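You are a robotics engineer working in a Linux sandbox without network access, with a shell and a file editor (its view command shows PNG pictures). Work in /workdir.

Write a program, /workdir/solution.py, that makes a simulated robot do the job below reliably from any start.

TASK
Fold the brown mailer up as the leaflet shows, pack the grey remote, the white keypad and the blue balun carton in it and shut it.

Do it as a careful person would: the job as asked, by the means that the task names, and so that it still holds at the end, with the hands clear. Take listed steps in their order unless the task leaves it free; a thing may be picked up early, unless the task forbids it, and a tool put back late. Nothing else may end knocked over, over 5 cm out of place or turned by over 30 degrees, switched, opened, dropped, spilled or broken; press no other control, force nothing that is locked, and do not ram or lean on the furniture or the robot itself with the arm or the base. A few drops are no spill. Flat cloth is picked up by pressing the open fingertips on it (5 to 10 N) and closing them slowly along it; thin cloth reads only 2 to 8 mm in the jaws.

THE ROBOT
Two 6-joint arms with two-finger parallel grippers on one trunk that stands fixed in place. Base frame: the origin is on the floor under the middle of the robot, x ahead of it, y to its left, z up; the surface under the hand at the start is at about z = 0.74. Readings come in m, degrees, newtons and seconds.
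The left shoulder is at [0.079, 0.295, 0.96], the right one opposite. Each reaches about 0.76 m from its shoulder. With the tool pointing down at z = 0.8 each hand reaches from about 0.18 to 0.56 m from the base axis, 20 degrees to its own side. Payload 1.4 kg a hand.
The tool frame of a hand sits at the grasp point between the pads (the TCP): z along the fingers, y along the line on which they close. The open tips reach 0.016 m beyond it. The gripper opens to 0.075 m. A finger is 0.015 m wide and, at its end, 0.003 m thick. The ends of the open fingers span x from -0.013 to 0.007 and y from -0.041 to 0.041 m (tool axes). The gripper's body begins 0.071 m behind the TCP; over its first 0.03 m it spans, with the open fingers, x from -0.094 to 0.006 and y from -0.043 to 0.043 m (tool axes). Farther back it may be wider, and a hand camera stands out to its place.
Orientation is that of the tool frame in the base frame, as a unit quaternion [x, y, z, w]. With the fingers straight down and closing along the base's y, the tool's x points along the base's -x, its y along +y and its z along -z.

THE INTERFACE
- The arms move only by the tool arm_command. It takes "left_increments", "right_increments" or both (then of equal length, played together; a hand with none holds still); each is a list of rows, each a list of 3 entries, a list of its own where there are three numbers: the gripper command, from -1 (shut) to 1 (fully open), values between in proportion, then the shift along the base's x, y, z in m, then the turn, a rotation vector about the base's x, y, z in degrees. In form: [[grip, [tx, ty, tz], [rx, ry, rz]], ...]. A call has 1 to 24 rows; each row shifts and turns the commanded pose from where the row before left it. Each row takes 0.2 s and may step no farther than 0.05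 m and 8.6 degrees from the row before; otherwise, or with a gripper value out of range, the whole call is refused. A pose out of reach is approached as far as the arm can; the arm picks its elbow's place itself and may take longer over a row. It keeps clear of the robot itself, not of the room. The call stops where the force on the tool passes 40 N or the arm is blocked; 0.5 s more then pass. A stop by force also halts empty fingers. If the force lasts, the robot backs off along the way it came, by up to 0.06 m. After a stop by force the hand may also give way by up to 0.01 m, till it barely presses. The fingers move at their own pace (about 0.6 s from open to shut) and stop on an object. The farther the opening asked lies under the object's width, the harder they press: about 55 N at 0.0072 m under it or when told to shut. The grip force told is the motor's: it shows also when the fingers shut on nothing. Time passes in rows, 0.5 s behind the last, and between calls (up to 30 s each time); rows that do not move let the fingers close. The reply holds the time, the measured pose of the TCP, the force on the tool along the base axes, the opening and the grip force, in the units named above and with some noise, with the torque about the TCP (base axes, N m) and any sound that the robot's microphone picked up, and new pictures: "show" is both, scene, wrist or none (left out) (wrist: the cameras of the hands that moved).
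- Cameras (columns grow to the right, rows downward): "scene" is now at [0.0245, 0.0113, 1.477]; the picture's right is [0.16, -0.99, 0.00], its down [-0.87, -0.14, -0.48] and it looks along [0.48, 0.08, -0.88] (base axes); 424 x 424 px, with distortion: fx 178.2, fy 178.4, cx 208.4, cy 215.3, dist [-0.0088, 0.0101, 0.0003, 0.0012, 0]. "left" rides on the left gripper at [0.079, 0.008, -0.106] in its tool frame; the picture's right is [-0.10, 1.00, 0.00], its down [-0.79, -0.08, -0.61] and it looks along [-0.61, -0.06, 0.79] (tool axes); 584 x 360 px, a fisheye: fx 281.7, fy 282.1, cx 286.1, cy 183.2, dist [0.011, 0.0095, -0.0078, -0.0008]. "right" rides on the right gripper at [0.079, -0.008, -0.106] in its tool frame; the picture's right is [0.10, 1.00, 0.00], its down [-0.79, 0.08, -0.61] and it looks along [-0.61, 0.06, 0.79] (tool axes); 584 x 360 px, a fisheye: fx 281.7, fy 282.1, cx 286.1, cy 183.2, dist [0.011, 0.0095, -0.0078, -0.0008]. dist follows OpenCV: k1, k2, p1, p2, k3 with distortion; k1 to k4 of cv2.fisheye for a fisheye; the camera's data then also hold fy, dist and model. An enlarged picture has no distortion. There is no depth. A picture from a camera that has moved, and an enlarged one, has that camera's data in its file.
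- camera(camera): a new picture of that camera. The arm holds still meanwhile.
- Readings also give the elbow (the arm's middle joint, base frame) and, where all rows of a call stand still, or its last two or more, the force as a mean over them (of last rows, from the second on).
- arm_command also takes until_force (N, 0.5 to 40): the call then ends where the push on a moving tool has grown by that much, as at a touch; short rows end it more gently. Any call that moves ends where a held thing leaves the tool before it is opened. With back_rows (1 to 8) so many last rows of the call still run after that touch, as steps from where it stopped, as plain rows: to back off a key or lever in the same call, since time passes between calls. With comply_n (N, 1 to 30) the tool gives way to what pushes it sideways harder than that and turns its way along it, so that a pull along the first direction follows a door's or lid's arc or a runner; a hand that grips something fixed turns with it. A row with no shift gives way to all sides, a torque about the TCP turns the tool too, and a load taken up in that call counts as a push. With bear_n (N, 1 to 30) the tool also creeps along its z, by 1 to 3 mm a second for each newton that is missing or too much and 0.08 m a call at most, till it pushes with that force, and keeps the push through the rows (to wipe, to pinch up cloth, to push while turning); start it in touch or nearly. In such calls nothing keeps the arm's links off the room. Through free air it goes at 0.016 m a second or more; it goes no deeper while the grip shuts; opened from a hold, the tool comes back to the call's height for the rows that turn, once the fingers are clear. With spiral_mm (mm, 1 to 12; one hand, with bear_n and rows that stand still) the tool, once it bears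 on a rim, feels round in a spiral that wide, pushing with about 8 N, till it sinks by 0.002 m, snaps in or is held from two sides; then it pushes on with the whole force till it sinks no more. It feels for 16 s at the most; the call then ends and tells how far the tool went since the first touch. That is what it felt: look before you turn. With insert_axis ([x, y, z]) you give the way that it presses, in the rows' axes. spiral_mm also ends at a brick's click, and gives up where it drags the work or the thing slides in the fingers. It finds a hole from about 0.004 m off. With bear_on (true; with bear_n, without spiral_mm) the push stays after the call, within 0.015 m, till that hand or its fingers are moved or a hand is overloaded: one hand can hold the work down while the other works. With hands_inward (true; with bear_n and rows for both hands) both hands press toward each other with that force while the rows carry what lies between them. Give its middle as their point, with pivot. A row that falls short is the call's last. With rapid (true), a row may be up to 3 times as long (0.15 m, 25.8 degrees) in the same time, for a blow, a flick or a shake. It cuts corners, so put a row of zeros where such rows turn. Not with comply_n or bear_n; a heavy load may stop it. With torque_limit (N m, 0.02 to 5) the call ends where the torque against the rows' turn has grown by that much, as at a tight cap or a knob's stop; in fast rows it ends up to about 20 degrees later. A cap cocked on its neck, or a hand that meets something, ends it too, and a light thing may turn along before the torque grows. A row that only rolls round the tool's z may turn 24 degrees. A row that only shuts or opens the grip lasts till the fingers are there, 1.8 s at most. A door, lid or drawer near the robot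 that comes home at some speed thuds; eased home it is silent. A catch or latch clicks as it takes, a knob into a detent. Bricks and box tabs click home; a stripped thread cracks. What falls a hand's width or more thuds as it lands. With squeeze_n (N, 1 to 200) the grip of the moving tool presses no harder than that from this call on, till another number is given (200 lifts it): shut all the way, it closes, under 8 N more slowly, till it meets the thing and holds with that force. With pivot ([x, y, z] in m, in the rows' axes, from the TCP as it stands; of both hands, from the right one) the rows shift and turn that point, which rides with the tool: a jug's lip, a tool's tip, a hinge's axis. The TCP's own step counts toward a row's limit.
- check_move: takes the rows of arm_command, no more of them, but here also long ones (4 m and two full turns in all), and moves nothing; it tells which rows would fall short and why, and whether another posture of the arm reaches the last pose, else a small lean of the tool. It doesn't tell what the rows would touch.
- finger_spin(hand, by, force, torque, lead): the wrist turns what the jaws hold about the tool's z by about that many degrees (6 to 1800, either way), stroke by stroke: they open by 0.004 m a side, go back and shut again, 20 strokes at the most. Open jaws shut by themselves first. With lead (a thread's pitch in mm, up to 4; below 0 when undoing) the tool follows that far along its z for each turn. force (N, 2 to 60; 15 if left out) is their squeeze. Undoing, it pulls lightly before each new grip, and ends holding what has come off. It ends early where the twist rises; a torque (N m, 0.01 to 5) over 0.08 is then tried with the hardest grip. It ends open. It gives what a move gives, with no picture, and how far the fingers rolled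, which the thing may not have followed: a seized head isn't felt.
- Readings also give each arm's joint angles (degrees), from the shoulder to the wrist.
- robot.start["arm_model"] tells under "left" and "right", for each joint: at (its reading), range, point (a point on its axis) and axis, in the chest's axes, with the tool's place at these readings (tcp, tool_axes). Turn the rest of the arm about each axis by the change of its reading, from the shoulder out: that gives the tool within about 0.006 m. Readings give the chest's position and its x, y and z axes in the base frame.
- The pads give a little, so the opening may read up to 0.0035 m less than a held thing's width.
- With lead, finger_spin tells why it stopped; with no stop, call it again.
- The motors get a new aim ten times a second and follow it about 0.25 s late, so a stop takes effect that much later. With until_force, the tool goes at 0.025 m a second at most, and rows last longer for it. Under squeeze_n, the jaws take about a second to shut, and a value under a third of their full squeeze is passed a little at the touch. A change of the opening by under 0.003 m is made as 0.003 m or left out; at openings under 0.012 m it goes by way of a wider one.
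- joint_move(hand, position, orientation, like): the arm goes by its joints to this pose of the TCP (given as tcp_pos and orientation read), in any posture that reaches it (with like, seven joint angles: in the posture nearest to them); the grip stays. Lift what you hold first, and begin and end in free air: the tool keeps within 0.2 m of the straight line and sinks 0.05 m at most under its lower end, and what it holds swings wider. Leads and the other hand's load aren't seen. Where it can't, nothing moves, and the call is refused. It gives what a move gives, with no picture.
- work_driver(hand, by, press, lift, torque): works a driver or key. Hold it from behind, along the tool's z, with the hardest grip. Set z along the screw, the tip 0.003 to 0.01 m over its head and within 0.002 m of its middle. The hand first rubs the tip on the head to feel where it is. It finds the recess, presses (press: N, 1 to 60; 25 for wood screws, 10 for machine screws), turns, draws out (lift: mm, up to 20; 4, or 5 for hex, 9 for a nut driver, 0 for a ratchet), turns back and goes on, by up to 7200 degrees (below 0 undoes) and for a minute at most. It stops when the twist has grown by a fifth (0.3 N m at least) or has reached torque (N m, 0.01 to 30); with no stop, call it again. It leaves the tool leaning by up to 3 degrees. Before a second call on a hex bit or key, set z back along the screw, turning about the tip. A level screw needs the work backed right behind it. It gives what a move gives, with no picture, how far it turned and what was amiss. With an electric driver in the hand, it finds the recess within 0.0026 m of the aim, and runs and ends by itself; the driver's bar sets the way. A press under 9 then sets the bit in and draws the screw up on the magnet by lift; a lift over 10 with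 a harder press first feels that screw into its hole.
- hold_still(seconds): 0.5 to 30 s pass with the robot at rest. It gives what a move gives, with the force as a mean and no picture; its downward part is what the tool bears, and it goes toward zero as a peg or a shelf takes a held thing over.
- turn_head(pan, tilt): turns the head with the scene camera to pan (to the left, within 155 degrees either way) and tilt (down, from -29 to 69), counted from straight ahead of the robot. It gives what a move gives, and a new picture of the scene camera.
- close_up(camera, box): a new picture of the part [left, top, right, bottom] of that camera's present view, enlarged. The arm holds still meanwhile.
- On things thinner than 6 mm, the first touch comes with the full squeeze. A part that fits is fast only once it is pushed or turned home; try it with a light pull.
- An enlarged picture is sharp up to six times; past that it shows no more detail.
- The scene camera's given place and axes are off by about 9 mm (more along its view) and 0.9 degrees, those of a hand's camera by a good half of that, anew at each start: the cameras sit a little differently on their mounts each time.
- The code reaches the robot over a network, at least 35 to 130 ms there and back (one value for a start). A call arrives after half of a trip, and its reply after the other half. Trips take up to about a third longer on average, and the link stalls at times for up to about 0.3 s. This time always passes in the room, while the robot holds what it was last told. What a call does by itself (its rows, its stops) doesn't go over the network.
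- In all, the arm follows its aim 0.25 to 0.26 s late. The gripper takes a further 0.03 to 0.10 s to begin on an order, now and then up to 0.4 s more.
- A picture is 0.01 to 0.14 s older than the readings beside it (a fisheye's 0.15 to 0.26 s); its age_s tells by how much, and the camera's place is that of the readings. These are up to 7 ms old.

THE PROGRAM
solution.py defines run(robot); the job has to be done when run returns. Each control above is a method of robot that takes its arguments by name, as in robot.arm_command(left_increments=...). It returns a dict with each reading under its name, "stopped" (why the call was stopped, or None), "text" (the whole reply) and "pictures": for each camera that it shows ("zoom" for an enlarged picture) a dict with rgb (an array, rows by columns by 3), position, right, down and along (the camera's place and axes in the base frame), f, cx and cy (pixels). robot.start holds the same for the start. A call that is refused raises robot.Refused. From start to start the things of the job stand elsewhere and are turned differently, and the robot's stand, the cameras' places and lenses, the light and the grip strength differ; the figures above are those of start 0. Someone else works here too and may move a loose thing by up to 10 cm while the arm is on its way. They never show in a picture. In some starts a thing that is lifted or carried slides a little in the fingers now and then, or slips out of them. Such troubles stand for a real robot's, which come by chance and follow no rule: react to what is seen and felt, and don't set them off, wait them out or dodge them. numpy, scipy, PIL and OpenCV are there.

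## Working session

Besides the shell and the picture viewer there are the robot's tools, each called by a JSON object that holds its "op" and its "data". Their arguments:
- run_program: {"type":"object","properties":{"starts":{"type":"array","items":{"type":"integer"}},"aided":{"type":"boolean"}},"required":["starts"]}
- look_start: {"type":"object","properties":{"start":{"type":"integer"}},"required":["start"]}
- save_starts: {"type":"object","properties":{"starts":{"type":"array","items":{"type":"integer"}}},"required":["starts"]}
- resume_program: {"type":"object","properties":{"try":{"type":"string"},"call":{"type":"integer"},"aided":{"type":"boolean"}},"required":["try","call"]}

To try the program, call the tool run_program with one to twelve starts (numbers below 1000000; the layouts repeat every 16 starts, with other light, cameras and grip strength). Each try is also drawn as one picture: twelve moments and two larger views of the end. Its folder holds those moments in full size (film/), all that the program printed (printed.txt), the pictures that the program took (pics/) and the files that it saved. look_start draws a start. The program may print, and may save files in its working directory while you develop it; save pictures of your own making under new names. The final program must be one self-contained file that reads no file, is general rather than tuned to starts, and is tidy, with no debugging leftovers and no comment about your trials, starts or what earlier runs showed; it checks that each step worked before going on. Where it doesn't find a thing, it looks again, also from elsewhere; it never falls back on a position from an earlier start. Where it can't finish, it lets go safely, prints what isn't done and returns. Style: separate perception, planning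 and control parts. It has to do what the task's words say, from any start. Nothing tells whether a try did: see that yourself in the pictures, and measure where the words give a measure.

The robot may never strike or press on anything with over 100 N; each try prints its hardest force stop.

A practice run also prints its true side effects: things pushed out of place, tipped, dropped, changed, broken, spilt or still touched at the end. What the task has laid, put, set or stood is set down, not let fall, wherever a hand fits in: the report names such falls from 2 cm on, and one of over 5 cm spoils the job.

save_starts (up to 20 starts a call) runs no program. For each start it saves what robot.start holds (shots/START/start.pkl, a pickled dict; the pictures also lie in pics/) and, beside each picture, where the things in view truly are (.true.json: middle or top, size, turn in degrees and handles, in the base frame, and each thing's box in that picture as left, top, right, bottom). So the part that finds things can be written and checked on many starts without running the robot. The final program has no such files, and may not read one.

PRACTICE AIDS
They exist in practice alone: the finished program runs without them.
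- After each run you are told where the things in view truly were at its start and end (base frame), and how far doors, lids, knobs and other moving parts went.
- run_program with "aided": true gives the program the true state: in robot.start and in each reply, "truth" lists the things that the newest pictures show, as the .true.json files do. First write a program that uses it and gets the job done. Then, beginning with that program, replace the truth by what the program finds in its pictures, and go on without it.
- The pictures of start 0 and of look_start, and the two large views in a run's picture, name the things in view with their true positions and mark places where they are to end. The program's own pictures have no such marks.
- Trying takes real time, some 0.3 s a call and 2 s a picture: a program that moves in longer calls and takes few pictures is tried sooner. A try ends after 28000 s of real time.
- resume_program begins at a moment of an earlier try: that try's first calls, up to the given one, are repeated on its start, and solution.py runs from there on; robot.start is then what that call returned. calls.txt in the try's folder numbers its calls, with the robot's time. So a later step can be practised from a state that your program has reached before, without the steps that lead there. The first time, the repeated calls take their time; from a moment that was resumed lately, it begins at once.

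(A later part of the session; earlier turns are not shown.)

{"op": "run_program", "data": {"starts": [0], "aided": true}}

```text
start 0: the program ran to its end; ended at 4 s after 4 calls; force stops 0; side effects: none; picture: runs/003_start0/film.png
truly, at the start (base frame, m): brown mailer middle [0.393, 0.149, 0.741], turned -92.0 degrees; grey remote middle [0.303, 0.374, 0.748], turned -168.0 degrees; brown mailer inside top [0.397, 0.148, 0.743], turned -92.0 degrees; white keypad middle [0.37, -0.263, 0.748], turned -90.0 degrees; blue balun carton middle [0.577, -0.225, 0.748], turned 12.0 degrees; brown mailer left front ear middle [0.308, 0.271, 0.741], turned to -0.0 degrees (shut 90.0, open 0.0); brown mailer right inner wall middle [0.387, -0.056, 0.741], turned to 0.0 degrees (shut 90.0, open 0.0); brown mailer front wall middle [0.304, 0.151, 0.741], turned to 0.0 degrees (shut 90.0, open 0.0); brown mailer right wall top middle [0.388, -0.02, 0.741], turned to 0.0 degrees (shut 90.0, open 0.0); brown mailer left outer wall middle [0.397, 0.28, 0.741], turned to -0.0 degrees (shut 90.0, open 0.0); brown mailer right front ear middle [0.301, 0.031, 0.741], turned to -0.0 degrees (shut 90.0, open 0.0); brown mailer right outer wall middle [0.389, 0.017, 0.741], turned to -0.0 degrees (shut 90.0, open 0.0); brown mailer left wall top middle [0.399, 0.317, 0.741], turned to 0.0 degrees (shut 90.0, open 0.0); brown mailer left inner wall middle [0.4, 0.354, 0.741], turned to 0.0 degrees (shut 90.0, open 0.0); brown mailer left back ear middle [0.486, 0.266, 0.741], turned to 0.0 degrees (shut 90.0, open 0.0); brown mailer back wall middle [0.483, 0.146, 0.741], turned to -0.0 degrees (shut 90.0, open 0.0)
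truly, at the end (base frame, m): brown mailer middle [0.393, 0.149, 0.741], turned -92.0 degrees; grey remote middle [0.303, 0.374, 0.748], turned -168.0 degrees; brown mailer inside top [0.397, 0.148, 0.743], turned -92.0 degrees; white keypad middle [0.37, -0.263, 0.748], turned -90.0 degrees; blue balun carton middle [0.577, -0.225, 0.748], turned 12.0 degrees; brown mailer left inner wall middle [0.4, 0.354, 0.741], turned to 0.0 degrees (shut 90.0, open 0.0); brown mailer left front ear middle [0.308, 0.271, 0.741], turned to -0.0 degrees (shut 90.0, open 0.0); brown mailer left wall top middle [0.399, 0.317, 0.741], turned to 0.0 degrees (shut 90.0, open 0.0); emitter middle [0.438, -0.58, 0.763], turned -90.0 degrees; brown mailer left outer wall middle [0.397, 0.28, 0.741], turned to -0.0 degrees (shut 90.0, open 0.0); ribbed block middle [0.438, -0.58, 0.748], turned -90.0 degrees; brown mailer left back ear middle [0.486, 0.266, 0.741], turned to 0.0 degrees (shut 90.0, open 0.0); brown mailer front wall middle [0.304, 0.151, 0.741], turned to 0.0 degrees (shut 90.0, open 0.0); burnt emitter middle [0.548, -0.58, 0.763], turned -90.0 degrees; ribbed block middle [0.548, -0.58, 0.748], turned -90.0 degrees
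truly, parts that move: brown mailer left front ear turns from 90 (shut) to 0 (open) degrees: -0 at the start, -0 to -0 on the way, -0 at the end; brown mailer right inner wall turns from 90 (shut) to 0 (open) degrees: 0 at the start, 0 to 0 on the way, 0 at the end; brown mailer front wall turns from 90 (shut) to 0 (open) degrees: 0 at the start, 0 to 0 on the way, 0 at the end; brown mailer right wall top turns from 90 (shut) to 0 (open) degrees: 0 at the start, 0 to 0 on the way, 0 at the end; brown mailer left outer wall turns from 90 (shut) to 0 (open) degrees: -0 at the start, -0 to -0 on the way, -0 at the end; brown mailer right front ear turns from 90 (shut) to 0 (open) degrees: -0 at the start, -0 to -0 on the way, -0 at the end; brown mailer right outer wall turns from 90 (shut) to 0 (open) degrees: -0 at the start, -0 to -0 on the way, -0 at the end; brown mailer left wall top turns from 90 (shut) to 0 (open) degrees: 0 at the start, 0 to 0 on the way, 0 at the end
s an f, cx and cy of its own
{'name': 'brown mailer', 'centre': [0.393, 0.149, 0.741], 'size': [0.196, 0.113, 0.003], 'yaw': -92.0, 'tilt': 0, 'foot_top_z': [0.74, 0.743]}
{'name': 'grey remote', 'centre': [0.303, 0.374, 0.748], 'size': [0.042, 0.118, 0.016], 'yaw': -168.0, 'tilt': 0, 'foot_top_z': [0.74, 0.756]}
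{'name': 'brown mailer inside', 'top': [0.397, 0.148, 0.743], 'size': [0.152, 0.086], 'yaw': -92.0}
{'name': 'white keypad', 'centre': [0.37, -0.263, 0.748], 'size': [0.042, 0.088, 0.016], 'yaw': -90.0, 'tilt': 0, 'foot_top_z': [0.74, 0.756]}
{'name': 'blue balun carton', 'centre': [0.577, -0.225, 0.748], 'size': [0.05, 0.076, 0.016], 'yaw': 12.0, 'tilt': 0, 'foot_top_z': [0.74, 0.756]}
{'name': 'brown mailer left inner wall', 'centre': [0.4, 0.354, 0.741], 'handles': [[0.401, 0.379, 0.741]], 'moves': 'turns', 'axis': [1.0, -0.03, 0.0], 'pivot': [0.399, 0.321, 0.741], 'now': 0.0, 'shut_open': [90.0, 0.0]}
{'name': 'brown mailer left front ear', 'centre': [0.308, 0.271, 0.741], 'handles': [[0.313, 0.291, 0.741]], 'moves': 'turns', 'axis': [1.0, -0.03, 0.0], 'pivot': [0.306, 0.246, 0.741], 'now': -0.0, 'shut_open': [90.0, 0.0]}
{'name': 'brown mailer left wall top', 'centre': [0.399, 0.317, 0.741], 'moves': 'turns', 'axis': [1.0, -0.03, 0.0], 'pivot': [0.399, 0.314, 0.741], 'now': 0.0, 'shut_open': [90.0, 0.0]}
{'name': 'emitter', 'centre': [0.438, -0.58, 0.763], 'size': [0.046, 0.046, 0.015], 'yaw': -90.0, 'tilt': 0, 'foot_top_z': [0.756, 0.771]}
{'name': 'brown mailer left outer wall', 'centre': [0.397, 0.28, 0.741], 'moves': 'turns', 'axis': [1.0, -0.03, 0.0], 'pivot': [0.396, 0.247, 0.741], 'now': -0.0, 'shut_open': [90.0, 0.0]}
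{'name': 'ribbed block', 'centre': [0.438, -0.58, 0.748], 'size': [0.06, 0.06, 0.016], 'yaw': -90.0, 'tilt': 0, 'foot_top_z': [0.74, 0.756]}
{'name': 'brown mailer left back ear', 'centre': [0.486, 0.266, 0.741], 'handles': [[0.482, 0.285, 0.741]], 'moves': 'turns', 'axis': [1.0, -0.03, 0.0], 'pivot': [0.487, 0.241, 0.741], 'now': 0.0, 'shut_open': [90.0, 0.0]}
{'name': 'brown mailer front wall', 'centre': [0.304, 0.151, 0.741], 'moves': 'turns', 'axis': [0.03, 1.0, 0.0], 'pivot': [0.337, 0.15, 0.741], 'now': 0.0, 'shut_open': [90.0, 0.0]}
{'name': 'burnt emitter', 'centre': [0.548, -0.58, 0.763], 'size': [0.046, 0.046, 0.015], 'yaw': -90.0, 'tilt': 0, 'foot_top_z': [0.756, 0.771]}
{'name': 'ribbed block', 'centre': [0.548, -0.58, 0.748], 'size': [0.06, 0.06, 0.016], 'yaw': -90.0, 'tilt': 0, 'foot_top_z': [0.74, 0.756]}
```

```bash
cd /workdir; ls -R runs/003_start0; head -c 5000 runs/003_start0/printed.txt; cat runs/003_start0/calls.txt
```

```text
runs/003_start0:
calls.txt
film
film.png
pics
printed.txt
solution.py

runs/003_start0/film:
00_0s.png
01_0s.png
02_2s.png
03_2s.png
04_2s.png
05_2s.png
06_3s.png
07_3s.png
08_3s.png
09_3s.png
10_4s.png
11_4s.png

runs/003_start0/pics:
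000_left.json
000_left.png
000_right.json
000_right.png
000_scene.json
000_scene.png
001_scene.json
001_scene.png
002_scene.json
002_scene.png
003_zoom.json
003_zoom.png
004_zoom.json
004_zoom.png
['Refused', 'start']
time_s: 2.1
left_tcp_pos: [0.2545, 0.456, 1.0317]
left_orientation: [-0.008, 1.0, 0.008, 0.008]
left_ft_force: [-3.7, -2.1, -3.0]
left_moment: [0.06, -0.02, 0.05]
left_finger_gap: 0.075
left_finger_force: 0.0
left_joint angles: [-33.2, 2.8, 0.0, 89.8, 86.2, 90.3, -32.3]
left_elbow: [0.0871, 0.318, 1.2241]
right_tcp_pos: [0.2493, -0.4316, 1.0315]
right_orientation: [0.013, 1.0, -0.009, 0.009]
right_ft_force: [-3.1, 1.5, -2.2]
right_moment: [-0.05, -0.02, -0.08]
right_finger_gap: 0.075
right_finger_force: 0.0
right_joint angles: [-29.4, -1.0, 0.0, 93.7, 86.0, 90.4, -27.9]
right_elbow: [0.073, -0.3069, 1.224]
left joints allow a turn about the tool's z of: [80.0, -160.0]
right joints allow a turn about the tool's z of: [150.0, -80.0]
chest position: [-0.0001, -0.0002, 0.96]
chest axes: [[1.0, 0.0, 0.0], [0.0, 1.0, 0.0], [0.0, 0.0, 1.0]]
head pan, tilt: [9.1, 61.2]
{'stopped': <class 'NoneType'>, 'text': <class 'str'>, 'time_s': <class 'float'>, 'left_tcp_pos': <class 'list'>, 'left_orientation': <class 'list'>, 'left_ft_force': <class 'list'>, 'left_moment': <class 'list'>, 'left_finger_gap': <class 'float'>, 'left_finger_force': <class 'float'>, 'left_joint angles': <class 'list'>, 'left_elbow': <class 'list'>, 'right_tcp_pos': <class 'list'>, 'right_orientation': <class 'list'>, 'right_ft_force': <class 'list'>, 'right_moment': <class 'list'>, 'right_finger_gap': <class 'float'>, 'right_finger_force': <class 'float'>, 'right_joint angles': <class 'list'>, 'right_elbow': <class 'list'>, "left joints allow a turn about the tool's z of": <class 'list'>, "right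 joints allow a turn about the tool's z of": <class 'list'>, 'chest position': <class 'list'>, 'chest axes': <class 'list'>, 'head pan, tilt': <class 'list'>, 'truth': <class 'list'>, 'pictures': <class 'dict'>}
{'name': 'brown mailer', 'centre': [0.393, 0.149, 0.741], 'size': [0.196, 0.113, 0.003], 'yaw': -92.0, 'tilt': 0, 'foot_top_z': [0.74, 0.743]}
{'name': 'grey remote', 'centre': [0.303, 0.374, 0.748], 'size': [0.042, 0.118, 0.016], 'yaw': -168.0, 'tilt': 0, 'foot_top_z': [0.74, 0.756]}
{'name': 'brown mailer inside', 'top': [0.397, 0.148, 0.743], 'size': [0.152, 0.086], 'yaw': -92.0}
{'name': 'white keypad', 'centre': [0.37, -0.263, 0.748], 'size': [0.042, 0.088, 0.016], 'yaw': -90.0, 'tilt': 0, 'foot_top_z': [0.74, 0.756]}
{'name': 'blue balun carton', 'centre': [0.577, -0.225, 0.748], 'size': [0.05, 0.076, 0.016], 'yaw': 12.0, 'tilt': 0, 'foot_top_z': [0.74, 0.756]}
{'name': 'brown mailer left inner wall', 'centre': [0.4, 0.354, 0.741], 'handles': [[0.401, 0.379, 0.741]], 'moves': 'turns', 'axis': [1.0, -0.03, 0.0], 'pivot': [0.399, 0.321, 0.741], 'now': 0.0, 'shut_open': [90.0, 0.0]}
{'name': 'brown mailer left front ear', 'centre': [0.308, 0.271, 0.741], 'handles': [[0.313, 0.291, 0.741]], 'moves': 'turns', 'axis': [1.0, -0.03, 0.0], 'pivot': [0.306, 0.246, 0.741], 'now': -0.0, 'shut_open': [90.0, 0.0]}
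{'name': 'brown mailer left wall top', 'centre': [0.399, 0.317, 0.741], 'moves': 'turns', 'axis': [1.0, -0.03, 0.0], 'pivot': [0.399, 0.314, 0.741], 'now': 0.0, 'shut_open': [90.0, 0.0]}
{'name': 'emitter', 'centre': [0.438, -0.58, 0.763], 'size': [0.046, 0.046, 0.015], 'yaw': -90.0, 'tilt': 0, 'foot_top_z': [0.756, 0.771]}
{'name': 'brown mailer left outer wall', 'centre': [0.397, 0.28, 0.741], 'moves': 'turns', 'axis': [1.0, -0.03, 0.0], 'pivot': [0.396, 0.247, 0.741], 'now': -0.0, 'shut_open': [90.0, 0.0]}
{'name': 'ribbed block', 'centre': [0.438, -0.58, 0.748], 'size': [0.06, 0.06, 0.016], 'yaw': -90.0, 'tilt': 0, 'foot_top_z': [0.74, 0.756]}
{'name': 'brown mailer left back ear', 'centre': [0.486, 0.266, 0.741], 'handles': [[0.482, 0.285, 0.741]], 'moves': 'turns', 'axis': [1.0, -0.03, 0.0], 'pivot': [0.487, 0.241, 0.741], 'now': 0.0, 'shut_open': [90.0, 0.0]}
{'name': 'brown mailer front wall', 'centre': [0.304, 0.151, 0.741], 'moves': 'turns', 'axis': [0.03, 1.0, 0.0], 'pivot': [0.337, 0.15, 0.741], 'now': 0.0, 'shut_open': [90.0, 0.0]}
{'name': 'burnt emitter', 'centre': [0.548, -0.58, 0.763], 'size': [0.046, 0.046, 0.015], 'yaw': -90.0, 'tilt': 0, 'foot_top_z': [0.756, 0.771]}
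{'name': 'ribbed block', 'centre': [0.548, -0.58, 0.748], 'size': [0.06, 0.06, 0.016], 'yaw': -90.0, 'tilt': 0, 'foot_top_z': [0.74, 0.756]}
time_s: 3.4
left_tcp_pos: [0.2525, 0.456, 1.032]
left_orientation: [0.001, 1.0, 0.004, 0.004]
left_ft_force: [-3.8, -3.1, -3.2]
left_moment: [0.06, -0.02, 0.04]
left_finger_gap: 0.075
left_finger_force: 0.1
left_joint angles: [-33.3, 2.8, 0.0, 89.7, 86.7, 90.1, -33.4]
left_elbow: [0.088, 0.3181, 1.2239]
right_tcp_pos: [0.2475, -0.4324, 1.0319]
right_orientation: [0.0, 1.0, -0.005, 0.005]
right_ft_force: [-3.0, 1.9, -3.3]
right_moment: [-0.03, 0.0, -0.08]
right_finger_gap: 0.075
right_finger_force: 0.1
right_joint angles: [-29.7, -0.9, 0.0, 93.6, 86.5, 90.2, -29.6]
right_elbow: [0.0739, -0.308, 1.2239]
chest position: [-0.0001, -0.0002, 0.96]
chest axes: [[1.0, 0.0, 0.0], [0.0, 1.0, 0.0], [0.0, 0.0, 1.0]]
1 2.1 s arm_command
2 3.4 s turn_head
3 3.5 s close_up
4 3.6 s close_up
```

View /workdir/runs/003_start0/film.png

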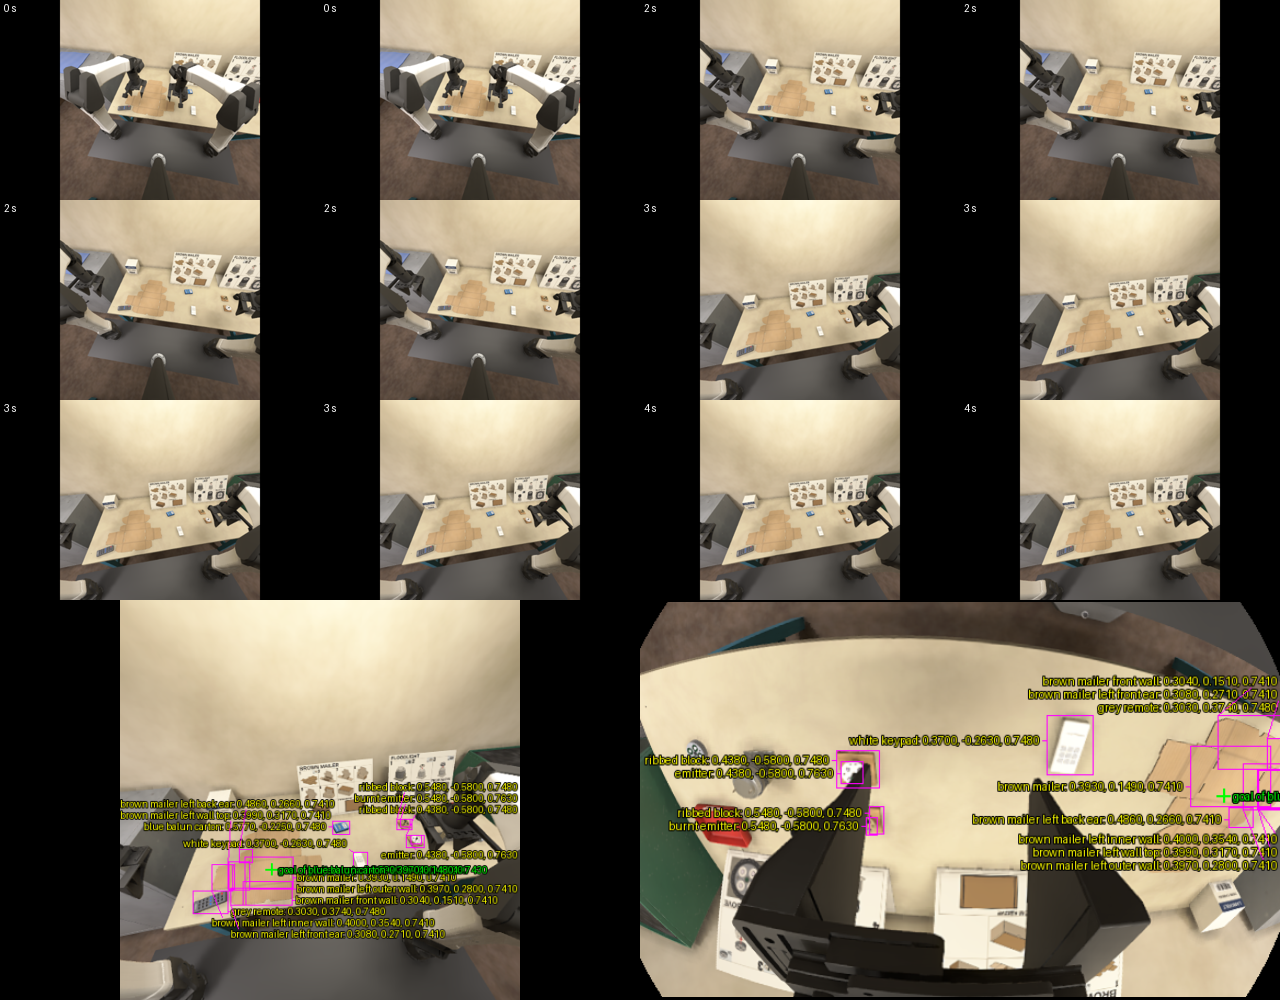

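View /workdir/runs/003_start0/pics/003_zoom.png

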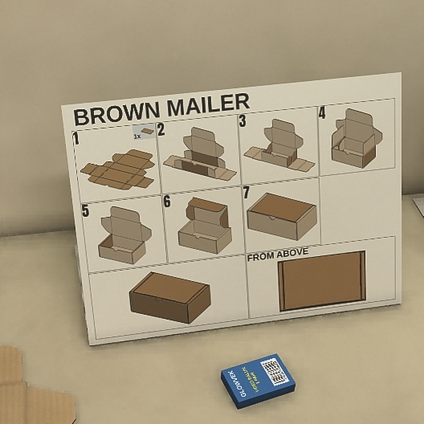

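View /workdir/runs/003_start0/pics/004_zoom.png

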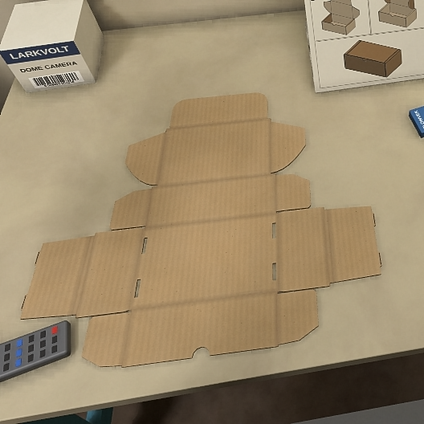

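```bash
cd /workdir; cat runs/003_start0/pics/003_zoom.json; echo; tail -c +5000 runs/003_start0/printed.txt | grep -v "^{'name" | head -40; python3 -c "import numpy, scipy, cv2, PIL; print(numpy.__version__, scipy.__version__, cv2.__version__, PIL.__version__)"; python3 -c "import matplotlib" ; python3 -c "import mujoco"; which gcc g++ cc
```

```text
{"position": [0.0434, -0.0125, 1.5], "right": [-0.1393, -0.9903, 0.0], "down": [-0.7002, 0.0985, -0.7071], "along": [0.7002, -0.0985, -0.7071], "f": 754.9, "cx": 150.3, "cy": 272.6, "age_s": 0.047}

head pan, tilt: [-8.0, 45.0]
223.30768849844569 201.89937765402166
4.24 times; it has an f, cx and cy of its own
{'position': array([ 0.0434, -0.0125,  1.5   ]), 'right': array([-0.1393, -0.9903,  0.    ]), 'down': array([-0.7002,  0.0985, -0.7071]), 'along': array([ 0.7002, -0.0985, -0.7071]), 'f': 754.9, 'cx': 150.3, 'cy': 272.6, 'age_s': 0.047, 'rgb': (424, 424, 3)}
3.02 times; it has an f, cx and cy of its own
2.3.5 1.16.1 4.12.0 12.3.0Traceback (most recent call last):
  File "<string>", line 1, in <module>
    import matplotlib
ModuleNotFoundError: No module named 'matplotlib'
which: no gcc in (/usr/local/sbin:/usr/local/bin:/usr/sbin:/usr/bin:/sbin:/bin)
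which: no g++ in (/usr/local/sbin:/usr/local/bin:/usr/sbin:/usr/bin:/sbin:/bin)
which: no cc in (/usr/local/sbin:/usr/local/bin:/usr/sbin:/usr/bin:/sbin:/bin)
```

```bash
cd /workdir; cat > solution.py <<'EOF'
import numpy as np, json
from PIL import Image
def run(robot):
    r=robot.arm_command(left_increments=[[1,[-0.01,0.03,0.01],[0,0,0]]]*8,right_increments=[[1,[-0.01,-0.045,0.01],[0,0,0]]]*8,show='none')
    r=robot.turn_head(pan=-8,tilt=45)
    # leaflet
    x0,y0=173,151
    s=4.24
    for (u,v) in [(120,165),(195,155),(275,150),(355,140),(125,235),(200,225),(280,215),(170,295),(320,280)]:
        uu=x0+u/s; vv=y0+v/s
        r=robot.close_up(camera='scene',box=[int(uu-12),int(vv-12),int(uu+12),int(vv+12)])
        print(r['text'])
    r=robot.turn_head(pan=15,tilt=60)
    p=r['pictures']['scene']
    def pr(X):
        d=np.array(X)-p['position']; z=d@p['along']
        return p['cx']+p['f']*(d@p['right'])/z, p['cy']+p['f']*(d@p['down'])/z
    for X in [[0.36,0.28,0.74],[0.36,0.02,0.74],[0.56,0.26,0.74],[0.56,0.04,0.74]]:
        u,v=pr(X); u=int(u);v=int(v)
        r=robot.close_up(camera='scene',box=[u-36,v-36,u+36,v+36])
EOF
```

```text
(no output)
```

{"op": "run_program", "data": {"starts": [0]}}

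```text
start 0: the program ran to its end; ended at 6 s after 16 calls; force stops 0; side effects: none; picture: runs/004_start0/film.png
truly, at the start (base frame, m): brown mailer middle [0.393, 0.149, 0.741], turned -92.0 degrees; grey remote middle [0.303, 0.374, 0.748], turned -168.0 degrees; brown mailer inside top [0.397, 0.148, 0.743], turned -92.0 degrees; white keypad middle [0.37, -0.263, 0.748], turned -90.0 degrees; blue balun carton middle [0.577, -0.225, 0.748], turned 12.0 degrees; brown mailer left front ear middle [0.308, 0.271, 0.741], turned to -0.0 degrees (shut 90.0, open 0.0); brown mailer right inner wall middle [0.387, -0.056, 0.741], turned to 0.0 degrees (shut 90.0, open 0.0); brown mailer front wall middle [0.304, 0.151, 0.741], turned to 0.0 degrees (shut 90.0, open 0.0); brown mailer right wall top middle [0.388, -0.02, 0.741], turned to 0.0 degrees (shut 90.0, open 0.0); brown mailer left outer wall middle [0.397, 0.28, 0.741], turned to -0.0 degrees (shut 90.0, open 0.0); brown mailer right front ear middle [0.301, 0.031, 0.741], turned to -0.0 degrees (shut 90.0, open 0.0); brown mailer right outer wall middle [0.389, 0.017, 0.741], turned to -0.0 degrees (shut 90.0, open 0.0); brown mailer left wall top middle [0.399, 0.317, 0.741], turned to 0.0 degrees (shut 90.0, open 0.0); brown mailer left inner wall middle [0.4, 0.354, 0.741], turned to 0.0 degrees (shut 90.0, open 0.0); brown mailer left back ear middle [0.486, 0.266, 0.741], turned to 0.0 degrees (shut 90.0, open 0.0); brown mailer back wall middle [0.483, 0.146, 0.741], turned to -0.0 degrees (shut 90.0, open 0.0)
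truly, at the end (base frame, m): brown mailer middle [0.393, 0.149, 0.741], turned -92.0 degrees; grey remote middle [0.303, 0.374, 0.748], turned -168.0 degrees; brown mailer inside top [0.397, 0.148, 0.743], turned -92.0 degrees; white keypad middle [0.37, -0.263, 0.748], turned -90.0 degrees; blue balun carton middle [0.577, -0.225, 0.748], turned 12.0 degrees; brown mailer left inner wall middle [0.4, 0.354, 0.741], turned to 0.0 degrees (shut 90.0, open 0.0); brown mailer left front ear middle [0.308, 0.271, 0.741], turned to -0.0 degrees (shut 90.0, open 0.0); brown mailer left wall top middle [0.399, 0.317, 0.741], turned to 0.0 degrees (shut 90.0, open 0.0); emitter middle [0.438, -0.58, 0.763], turned -90.0 degrees; brown mailer left outer wall middle [0.397, 0.28, 0.741], turned to -0.0 degrees (shut 90.0, open 0.0); ribbed block middle [0.438, -0.58, 0.748], turned -90.0 degrees; brown mailer left back ear middle [0.486, 0.266, 0.741], turned to 0.0 degrees (shut 90.0, open 0.0); brown mailer front wall middle [0.304, 0.151, 0.741], turned to 0.0 degrees (shut 90.0, open 0.0); burnt emitter middle [0.548, -0.58, 0.763], turned -90.0 degrees; ribbed block middle [0.548, -0.58, 0.748], turned -90.0 degrees
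truly, parts that move: brown mailer left front ear turns from 90 (shut) to 0 (open) degrees: -0 at the start, -0 to -0 on the way, -0 at the end; brown mailer right inner wall turns from 90 (shut) to 0 (open) degrees: 0 at the start, 0 to 0 on the way, 0 at the end; brown mailer front wall turns from 90 (shut) to 0 (open) degrees: 0 at the start, 0 to 0 on the way, 0 at the end; brown mailer right wall top turns from 90 (shut) to 0 (open) degrees: 0 at the start, 0 to 0 on the way, 0 at the end; brown mailer left outer wall turns from 90 (shut) to 0 (open) degrees: -0 at the start, -0 to -0 on the way, -0 at the end; brown mailer right front ear turns from 90 (shut) to 0 (open) degrees: -0 at the start, -0 to -0 on the way, -0 at the end; brown mailer right outer wall turns from 90 (shut) to 0 (open) degrees: -0 at the start, -0 to -0 on the way, -0 at the end; brown mailer left wall top turns from 90 (shut) to 0 (open) degrees: 0 at the start, 0 to 0 on the way, 0 at the end
15.82 times; it has an f, cx and cy of its own
15.82 times; it has an f, cx and cy of its own
15.82 times; it has an f, cx and cy of its own
15.82 times; it has an f, cx and cy of its own
15.82 times; it has an f, cx and cy of its own
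15.82 times; it has an f, cx and cy of its own
15.82 times; it has an f, cx and cy of its own
15.82 times; it has an f, cx and cy of its own
15.82 times; it has an f, cx and cy of its own
```

```bash
cd /workdir; ls runs/004_start0/pics; python3 -c "
import cv2,numpy as np
ims=[cv2.imread(f'runs/004_start0/pics/{i:03d}_zoom.png') for i in range(3,12)]
cv2.imwrite('pics/m.png',np.vstack([np.hstack(ims[i*3:i*3+3]) for i in range(3)]))
ims=[cv2.imread(f'runs/004_start0/pics/{i:03d}_zoom.png') for i in (15,16,13,14)]
cv2.imwrite('pics/m2.png',np.vstack([np.hstack(ims[i*2:i*2+2]) for i in range(2)]))
"
```

```text
000_left.json
000_left.png
000_right.json
000_right.png
000_scene.json
000_scene.png
002_scene.json
002_scene.png
003_zoom.json
003_zoom.png
004_zoom.json
004_zoom.png
005_zoom.json
005_zoom.png
006_zoom.json
006_zoom.png
007_zoom.json
007_zoom.png
008_zoom.json
008_zoom.png
009_zoom.json
009_zoom.png
010_zoom.json
010_zoom.png
011_zoom.json
011_zoom.png
012_scene.json
012_scene.png
013_zoom.json
013_zoom.png
014_zoom.json
014_zoom.png
015_zoom.json
015_zoom.png
016_zoom.json
016_zoom.png
```

View /workdir/pics/m.png

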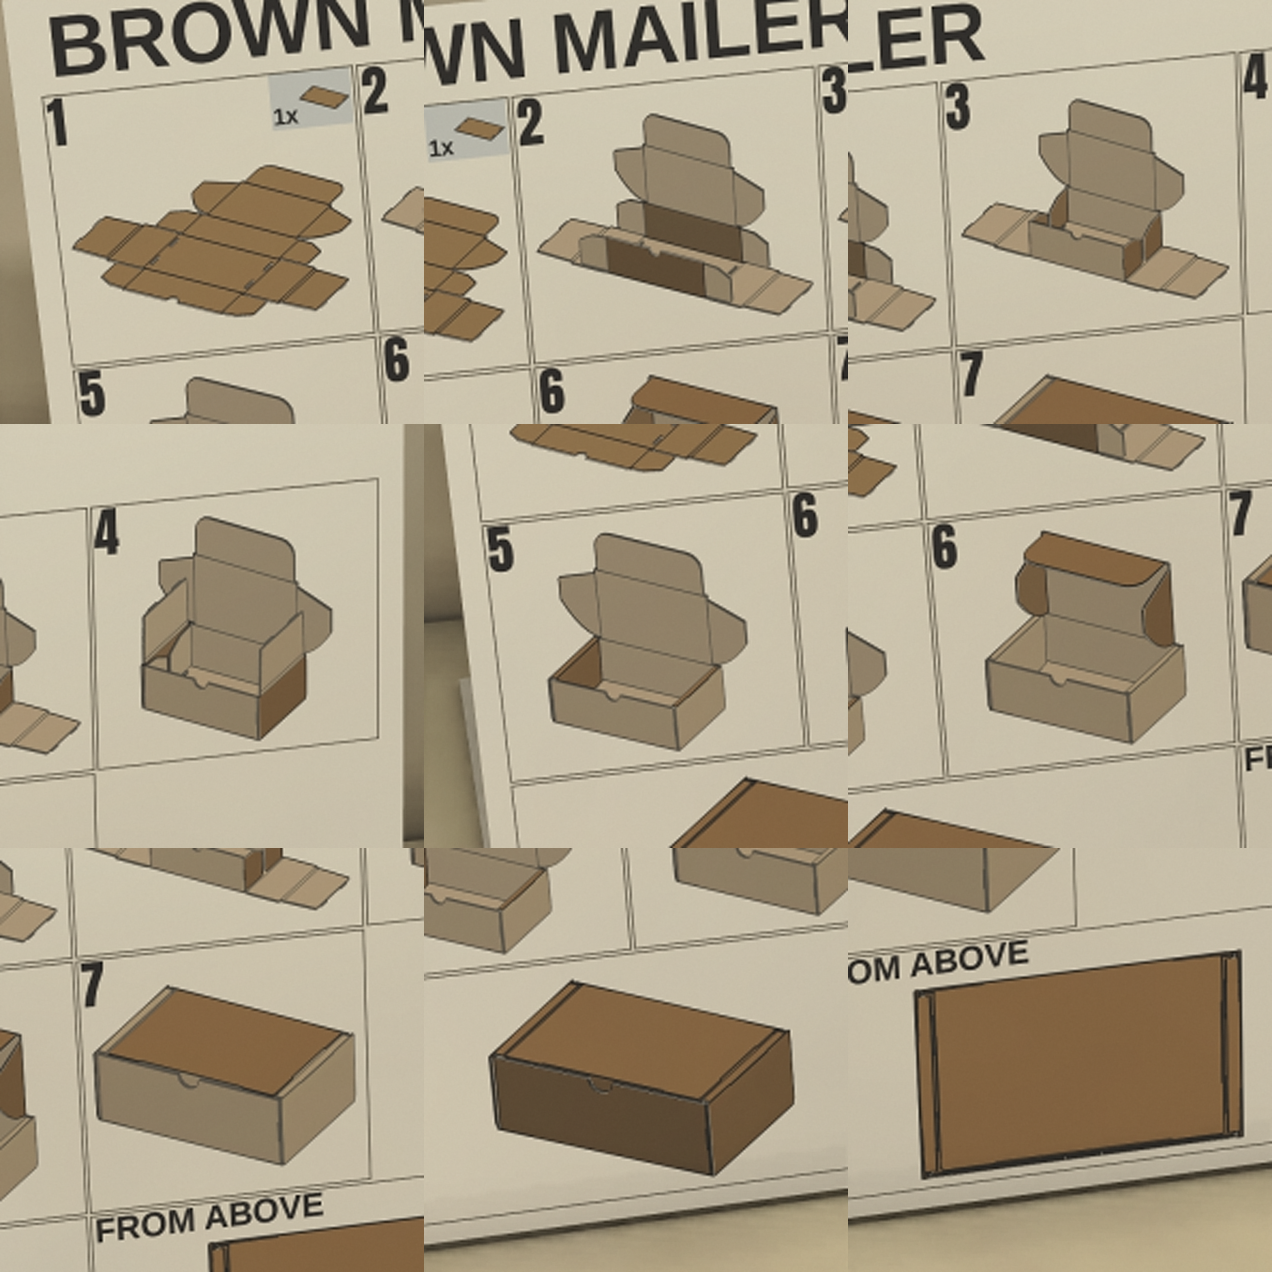

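View /workdir/pics/m2.png

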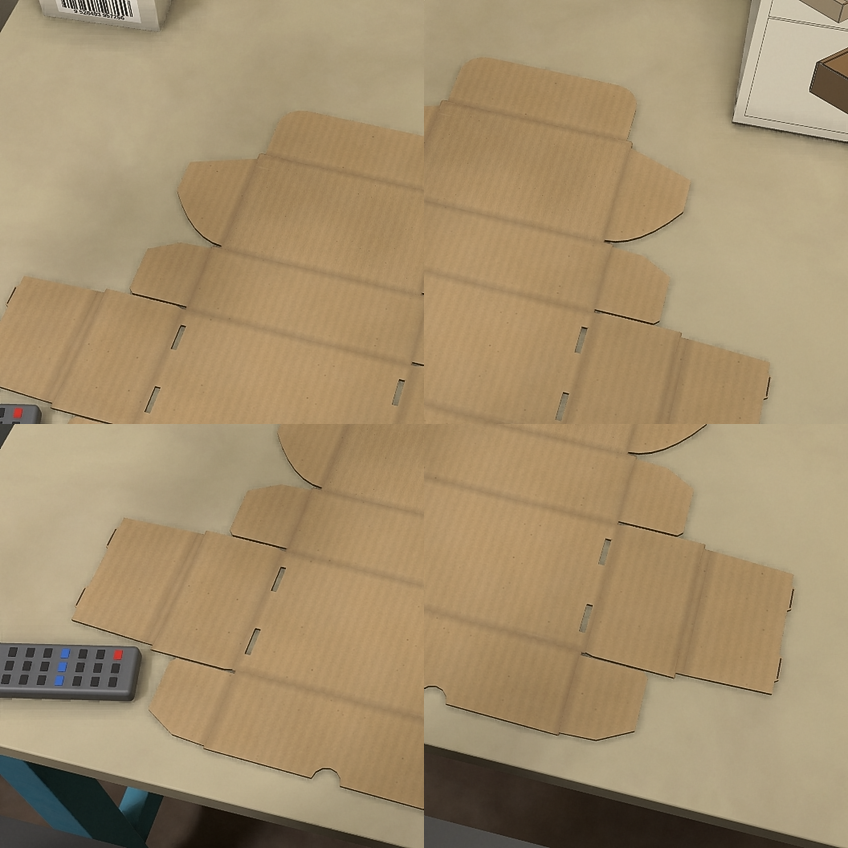

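```bash
cd /workdir; mkdir -p dev; cat > dev/util.py <<'EOF'
import numpy as np, cv2, json
def load(path):
    c=json.load(open(path+'.json'))
    for k in ('position','right','down','along'): c[k]=np.array(c[k],float)
    c['rgb']=cv2.imread(path+'.png')[:,:,::-1].copy()
    return c
def project(c,X):
    d=np.asarray(X,float)-c['position']
    x=d@c['right'];y=d@c['down'];z=d@c['along']
    fy=c.get('fy',c['f'])
    if c.get('model')=='fisheye':
        r=np.hypot(x,y)+1e-12; th=np.arctan2(r,z); k=c['dist']; t2=th*th
        td=th*(1+t2*(k[0]+t2*(k[1]+t2*(k[2]+t2*k[3]))))
        a=x/r*td;b=y/r*td
    else:
        a=x/z;b=y/z
        if c.get('model')=='radial':
            k1,k2,p1,p2,k3=c['dist'];r2=a*a+b*b;g=1+r2*(k1+r2*(k2+r2*k3))
            a,b=a*g+2*p1*a*b+p2*(r2+2*a*a),b*g+p1*(r2+2*b*b)+2*p2*a*b
    return np.stack([c['cx']+c['f']*a,c['cy']+fy*b],-1)
def ortho(c,centre,yaw,z,xr,yr,res):
    xs=np.arange(xr[0],xr[1],res);ys=np.arange(yr[1],yr[0],-res)
    U,V=np.meshgrid(xs,ys);a=np.radians(yaw)
    X=np.stack([centre[0]+U*np.cos(a)-V*np.sin(a),centre[1]+U*np.sin(a)+V*np.cos(a),np.full_like(U,z)],-1)
    p=project(c,X).astype(np.float32)
    return cv2.remap(c['rgb'],p[...,0],p[...,1],cv2.INTER_CUBIC)
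EOF
python3 -c "
import sys; sys.path.insert(0,'dev')
from util import *
out=None
for i in (13,14,15,16):
    c=load(f'runs/004_start0/pics/{i:03d}_zoom')
    o=ortho(c,(0.393,0.149),-92,0.743,(-0.27,0.27),(-0.15,0.33),0.0004)
    if out is None: out=o
    else:
        m=cv2.erode((o.sum(2)>0).astype(np.uint8),np.ones((9,9)))>0
        m&=cv2.erode((out.sum(2)>0).astype(np.uint8),np.ones((9,9)))==0
        out[m]=o[m]
cv2.imwrite('pics/ortho.png',out[:,:,::-1])
"
python3 - <<'EOF'
import json,numpy as np
acc={}
for s in range(16):
    T={}
    for c in ['scene','left','right']:
        for t in json.load(open(f'/workdir/shots/{s}/pics/000_{c}.true.json'))['things']: T[t['name']]=t
    m=T['brown mailer'];c=np.array(m['centre'][:2])
    l=np.array(T['brown mailer left inner wall']['pivot'][:2]) if 'brown mailer left inner wall' in T else None
    a=np.radians(m['yaw'])
    R=np.array([[np.cos(a),np.sin(a)],[-np.sin(a),np.cos(a)]])
    for n,t in T.items():
        if 'moves' in t:
            acc.setdefault(n,[]).append(np.r_[R@(np.array(t['pivot'][:2])-c),R@(np.array(t['centre'][:2])-c),R@(np.array(t.get('handles',[t['centre']])[0][:2])-c),t['shut_open'][0]/1000,t['pivot'][2]])
for n,v in sorted(acc.items()): print(n[13:].ljust(20),len(v),np.round(np.mean(v,0)*1000,1))
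EOF
```

```text
back wall            13 [1.00e-01 5.65e+01 2.00e-01 9.00e+01 2.00e-01 9.00e+01 9.00e+01 7.41e+02]
front wall           12 [ 2.000e-01 -5.650e+01  1.000e-01 -8.980e+01  1.000e-01 -8.980e+01
  9.000e+01  7.411e+02]
left back ear        15 [ -94.8   90.6 -119.9   88.4 -139.3   84.6   90.   741. ]
left front ear       14 [ -94.6  -90.9 -119.8  -89.  -139.2  -84.7   90.   741.1]
left inner wall      15 [-1.720e+02 -3.000e-01 -2.050e+02 -3.000e-01 -2.303e+02 -3.000e-01
  9.000e+01  7.411e+02]
left lid wing        7 [ -87.3  176.6 -111.9  178.3 -137.1  188.9   90.   741.1]
left outer wall      16 [-9.810e+01 -1.000e-01 -1.319e+02 -3.000e-01 -1.319e+02 -3.000e-01
  9.000e+01  7.411e+02]
left wall top        15 [-1.652e+02 -2.000e-01 -1.688e+02 -3.000e-01 -1.688e+02 -3.000e-01
  9.000e+01  7.411e+02]
lid                  5 [ -0.  123.4  -0.  178.4  -0.  178.4  90.  741. ]
right back ear       8 [ 94.9  90.7 120.   88.5 139.4  84.9  90.  741. ]
right front ear      10 [ 94.9 -90.7 120.2 -88.7 139.6 -84.9  90.  741.1]
right inner wall     10 [ 1.723e+02 -1.000e-01  2.052e+02 -2.000e-01  2.306e+02 -1.000e-01
  9.000e+01  7.410e+02]
right lid wing       6 [ 87.  176.7 111.9 178.6 136.8 189.4  90.  741. ]
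right outer wall     10 [9.850e+01 2.000e-01 1.319e+02 2.000e-01 1.319e+02 2.000e-01 9.000e+01
 7.410e+02]
right wall top       11 [ 1.655e+02 -0.000e+00  1.690e+02 -2.000e-01  1.690e+02 -2.000e-01
  9.000e+01  7.411e+02]
tuck flap            5 [-1.000e-01  2.328e+02 -3.000e-01  2.632e+02 -4.000e-01  2.854e+02
  9.000e+01  7.410e+02]
```

View /workdir/pics/ortho.png

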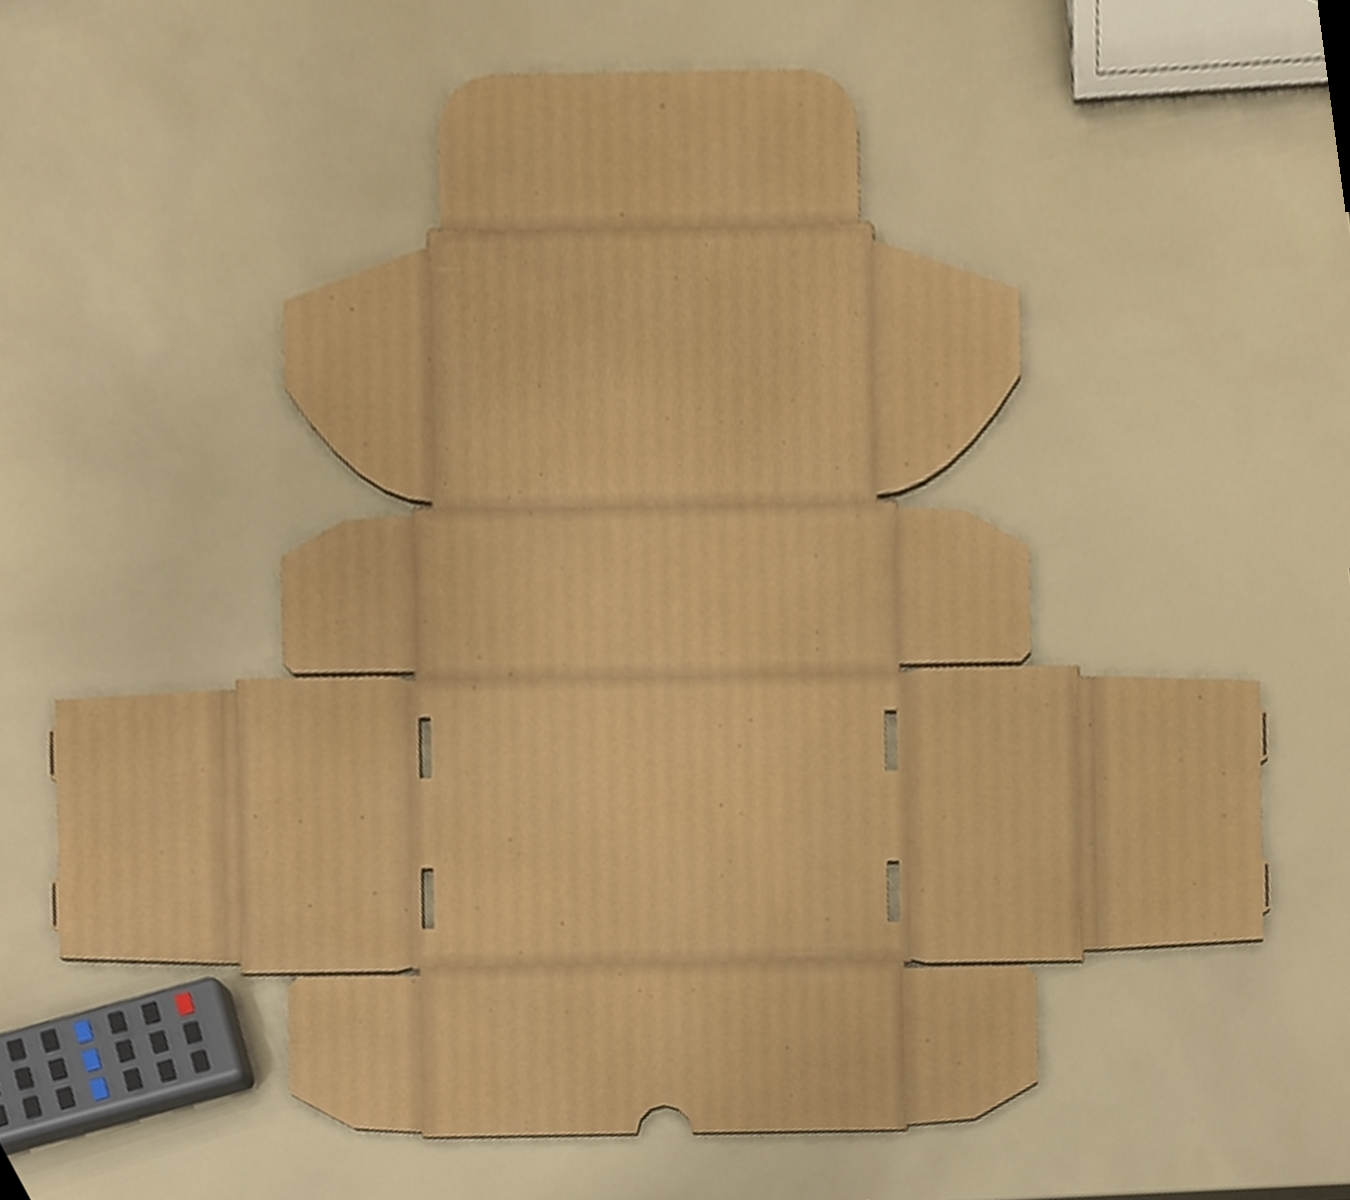

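```bash
cd /workdir; cat > dev/lib0.py <<'EOF'
import numpy as np, json, time
from scipy.spatial.transform import Rotation as Rot
np.set_printoptions(precision=4,suppress=True,linewidth=200)
HANDS=('left','right')
def rv(v): return Rot.from_rotvec(np.radians(v)).as_matrix()
def Rx(a): return rv([a,0,0])
def Ry(a): return rv([0,a,0])
def Rz(a): return rv([0,0,a])
DOWN=np.diag([-1.,1,-1])
def unit(v):
    v=np.asarray(v,float); return v/np.linalg.norm(v)
def tool(z,x):
    z=unit(z); x=np.asarray(x,float); x=unit(x-z*(x@z)); return np.column_stack([x,np.cross(z,x),z])
class Bot:
    def __init__(s,robot):
        s.r=robot; s.last=robot.start; s.truth={}
        s.take(robot.start)
        s.cmd={h:s.pose(h) for h in HANDS}
        s.grip={h:s.last[h+'_finger_gap']/0.0375-1 for h in HANDS}
    def take(s,r):
        if 'left_tcp_pos' in r: s.last=r
        for t in r.get('truth',[]) or []: s.truth[t['name'].replace('brown mailer ','')]=t
        return r
    def pose(s,h):
        return np.array(s.last[h+'_tcp_pos']),Rot.from_quat(s.last[h+'_orientation']).as_matrix()
    def force(s,h): return np.array(s.last[h+'_ft_force'])
    def rows(s,h,ways,v,w):
        p,R=s.cmd[h]; g=s.grip[h]; out=[]
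        for wp in ways:
            p1=p if wp[0] is None else np.array(wp[0],float); R1=R if len(wp)<2 or wp[1] is None else wp[1]
            if len(wp)>2 and wp[2] is not None: g=wp[2]
            d=Rot.from_matrix(R1@R.T).as_rotvec(degrees=True)
            n=max(1,int(np.ceil(max(np.linalg.norm(p1-p)/v,np.linalg.norm(d)/w)-1e-6)))
            out+=[[float(g),((p1-p)/n).tolist(),(d/n).tolist()]]*n
            p,R=p1,R1
        return out
    def go(s,left=None,right=None,v=0.03,w=8,wait=0,**kw):
        rows={h:s.rows(h,ws,v,w) for h,ws in (('left',left),('right',right)) if ws}
        n=max(len(x) for x in rows.values())+wait
        for h in rows: rows[h]+=[[rows[h][-1][0],[0,0,0],[0,0,0]]]*(n-len(rows[h]))
        show=kw.pop('show','none')
        for i in range(0,n,24):
            r=s.take(s.r.arm_command(**{h+'_increments':x[i:i+24] for h,x in rows.items()},show=show if i+24>=n else 'none',**kw))
            for h,x in rows.items():
                p,R=s.cmd[h]
                for g,t,a in x[i:i+24]: p=p+t; R=rv(a)@R; s.grip[h]=g
                s.cmd[h]=(p,R)
            if r['stopped']:
                print('STOP',r['stopped'])
                for h in rows: s.cmd[h]=s.pose(h)
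                break
        return r
    def rep(s,h,tag=''):
        p,R=s.pose(h); c,C=s.cmd[h]
        print(tag,h[0],'t%.1f'%s.last['time_s'],'p',np.round(p*1000,1),'err',np.round((p-c)*1000,1),np.round(Rot.from_matrix(R@C.T).as_rotvec(degrees=True),1),'F',s.force(h),'gap',s.last[h+'_finger_gap'])
    def zoom(s,X,half,cam='scene',pic=None):
        p=pic or s.scene
        d=np.array(X)-p['position']; z=d@p['along']
        u,v=p['cx']+p['f']*(d@p['right'])/z, p['cy']+p['f']*(d@p['down'])/z
        return s.take(s.r.close_up(camera=cam,box=[int(u-half),int(v-half),int(u+half),int(v+half)]))
    def head(s,pan,tilt):
        r=s.take(s.r.turn_head(pan=pan,tilt=tilt)); s.scene=r['pictures']['scene']; return r
    def angles(s):
        print('  ',{n:t['now'] for n,t in s.truth.items() if 'now' in t and abs(t['now'])>0.5}, s.truth['brown mailer']['centre'],s.truth['brown mailer']['yaw'],s.truth['brown mailer']['tilt'])
EOF
cat > dev/e1.py <<'EOF'
def run(robot):
    b=Bot(robot)
    b.go(left=[([0.25,0.45,1.03],DOWN)],right=[([0.33,-0.1,1.1],tool([0,1,-0.2],[0,0,1]))])
    b.head(0,50)
    b.rep('right')
    b.zoom(b.pose('right')[0]+[0,-0.05,0],45)
    b.go(right=[(None,tool([0,1,-0.2],[1,0,-1]))],wait=2); b.rep('right')
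    b.zoom(b.pose('right')[0]+[0,-0.05,0],45)
    b.go(right=[(None,tool([0,1,-0.2],[-1,0,1]))],wait=2); b.rep('right')
    b.zoom(b.pose('right')[0]+[0,-0.05,0],45)
    b.go(right=[(None,None,-1)],wait=4); b.rep('right')
    b.zoom(b.pose('right')[0]+[0,-0.05,0],45)
    b.go(right=[([0.33,-0.15,0.80],DOWN)],wait=2,show='wrist'); b.rep('right')
    for i in range(14):
        b.go(right=[([0.33,-0.15,0.77-0.003*i],DOWN)]); b.rep('right')
    for i in range(3):
        b.take(robot.hold_still(seconds=2)); b.rep('right','hold')
    for i in range(3):
        b.go(right=[(None,None)]); b.rep('right','zero')
    b.go(right=[([0.33,-0.15,0.80],DOWN)],wait=2); b.rep('right')
    r=b.go(right=[([0.33,-0.15,0.73],DOWN)],v=0.005,until_force=3); b.rep('right'); print(r['text'][:400])
    b.go(right=[(None,None)],wait=3); b.rep('right','zero')
    r=b.go(right=[(None,None)],wait=6,bear_n=8,bear_on=True); b.rep('right','bear'); print(r['text'][:400])
    b.take(robot.hold_still(seconds=2)); b.rep('right','hold')
    b.go(right=[([0.33,-0.15,0.80],DOWN)],wait=2); b.rep('right')
    r=robot.check_move(right_increments=[[1,[0.5,0,0],[0,0,0]]]); print(r)
EOF
cat dev/lib0.py dev/e1.py > solution.py
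```

```text
(no output)
```

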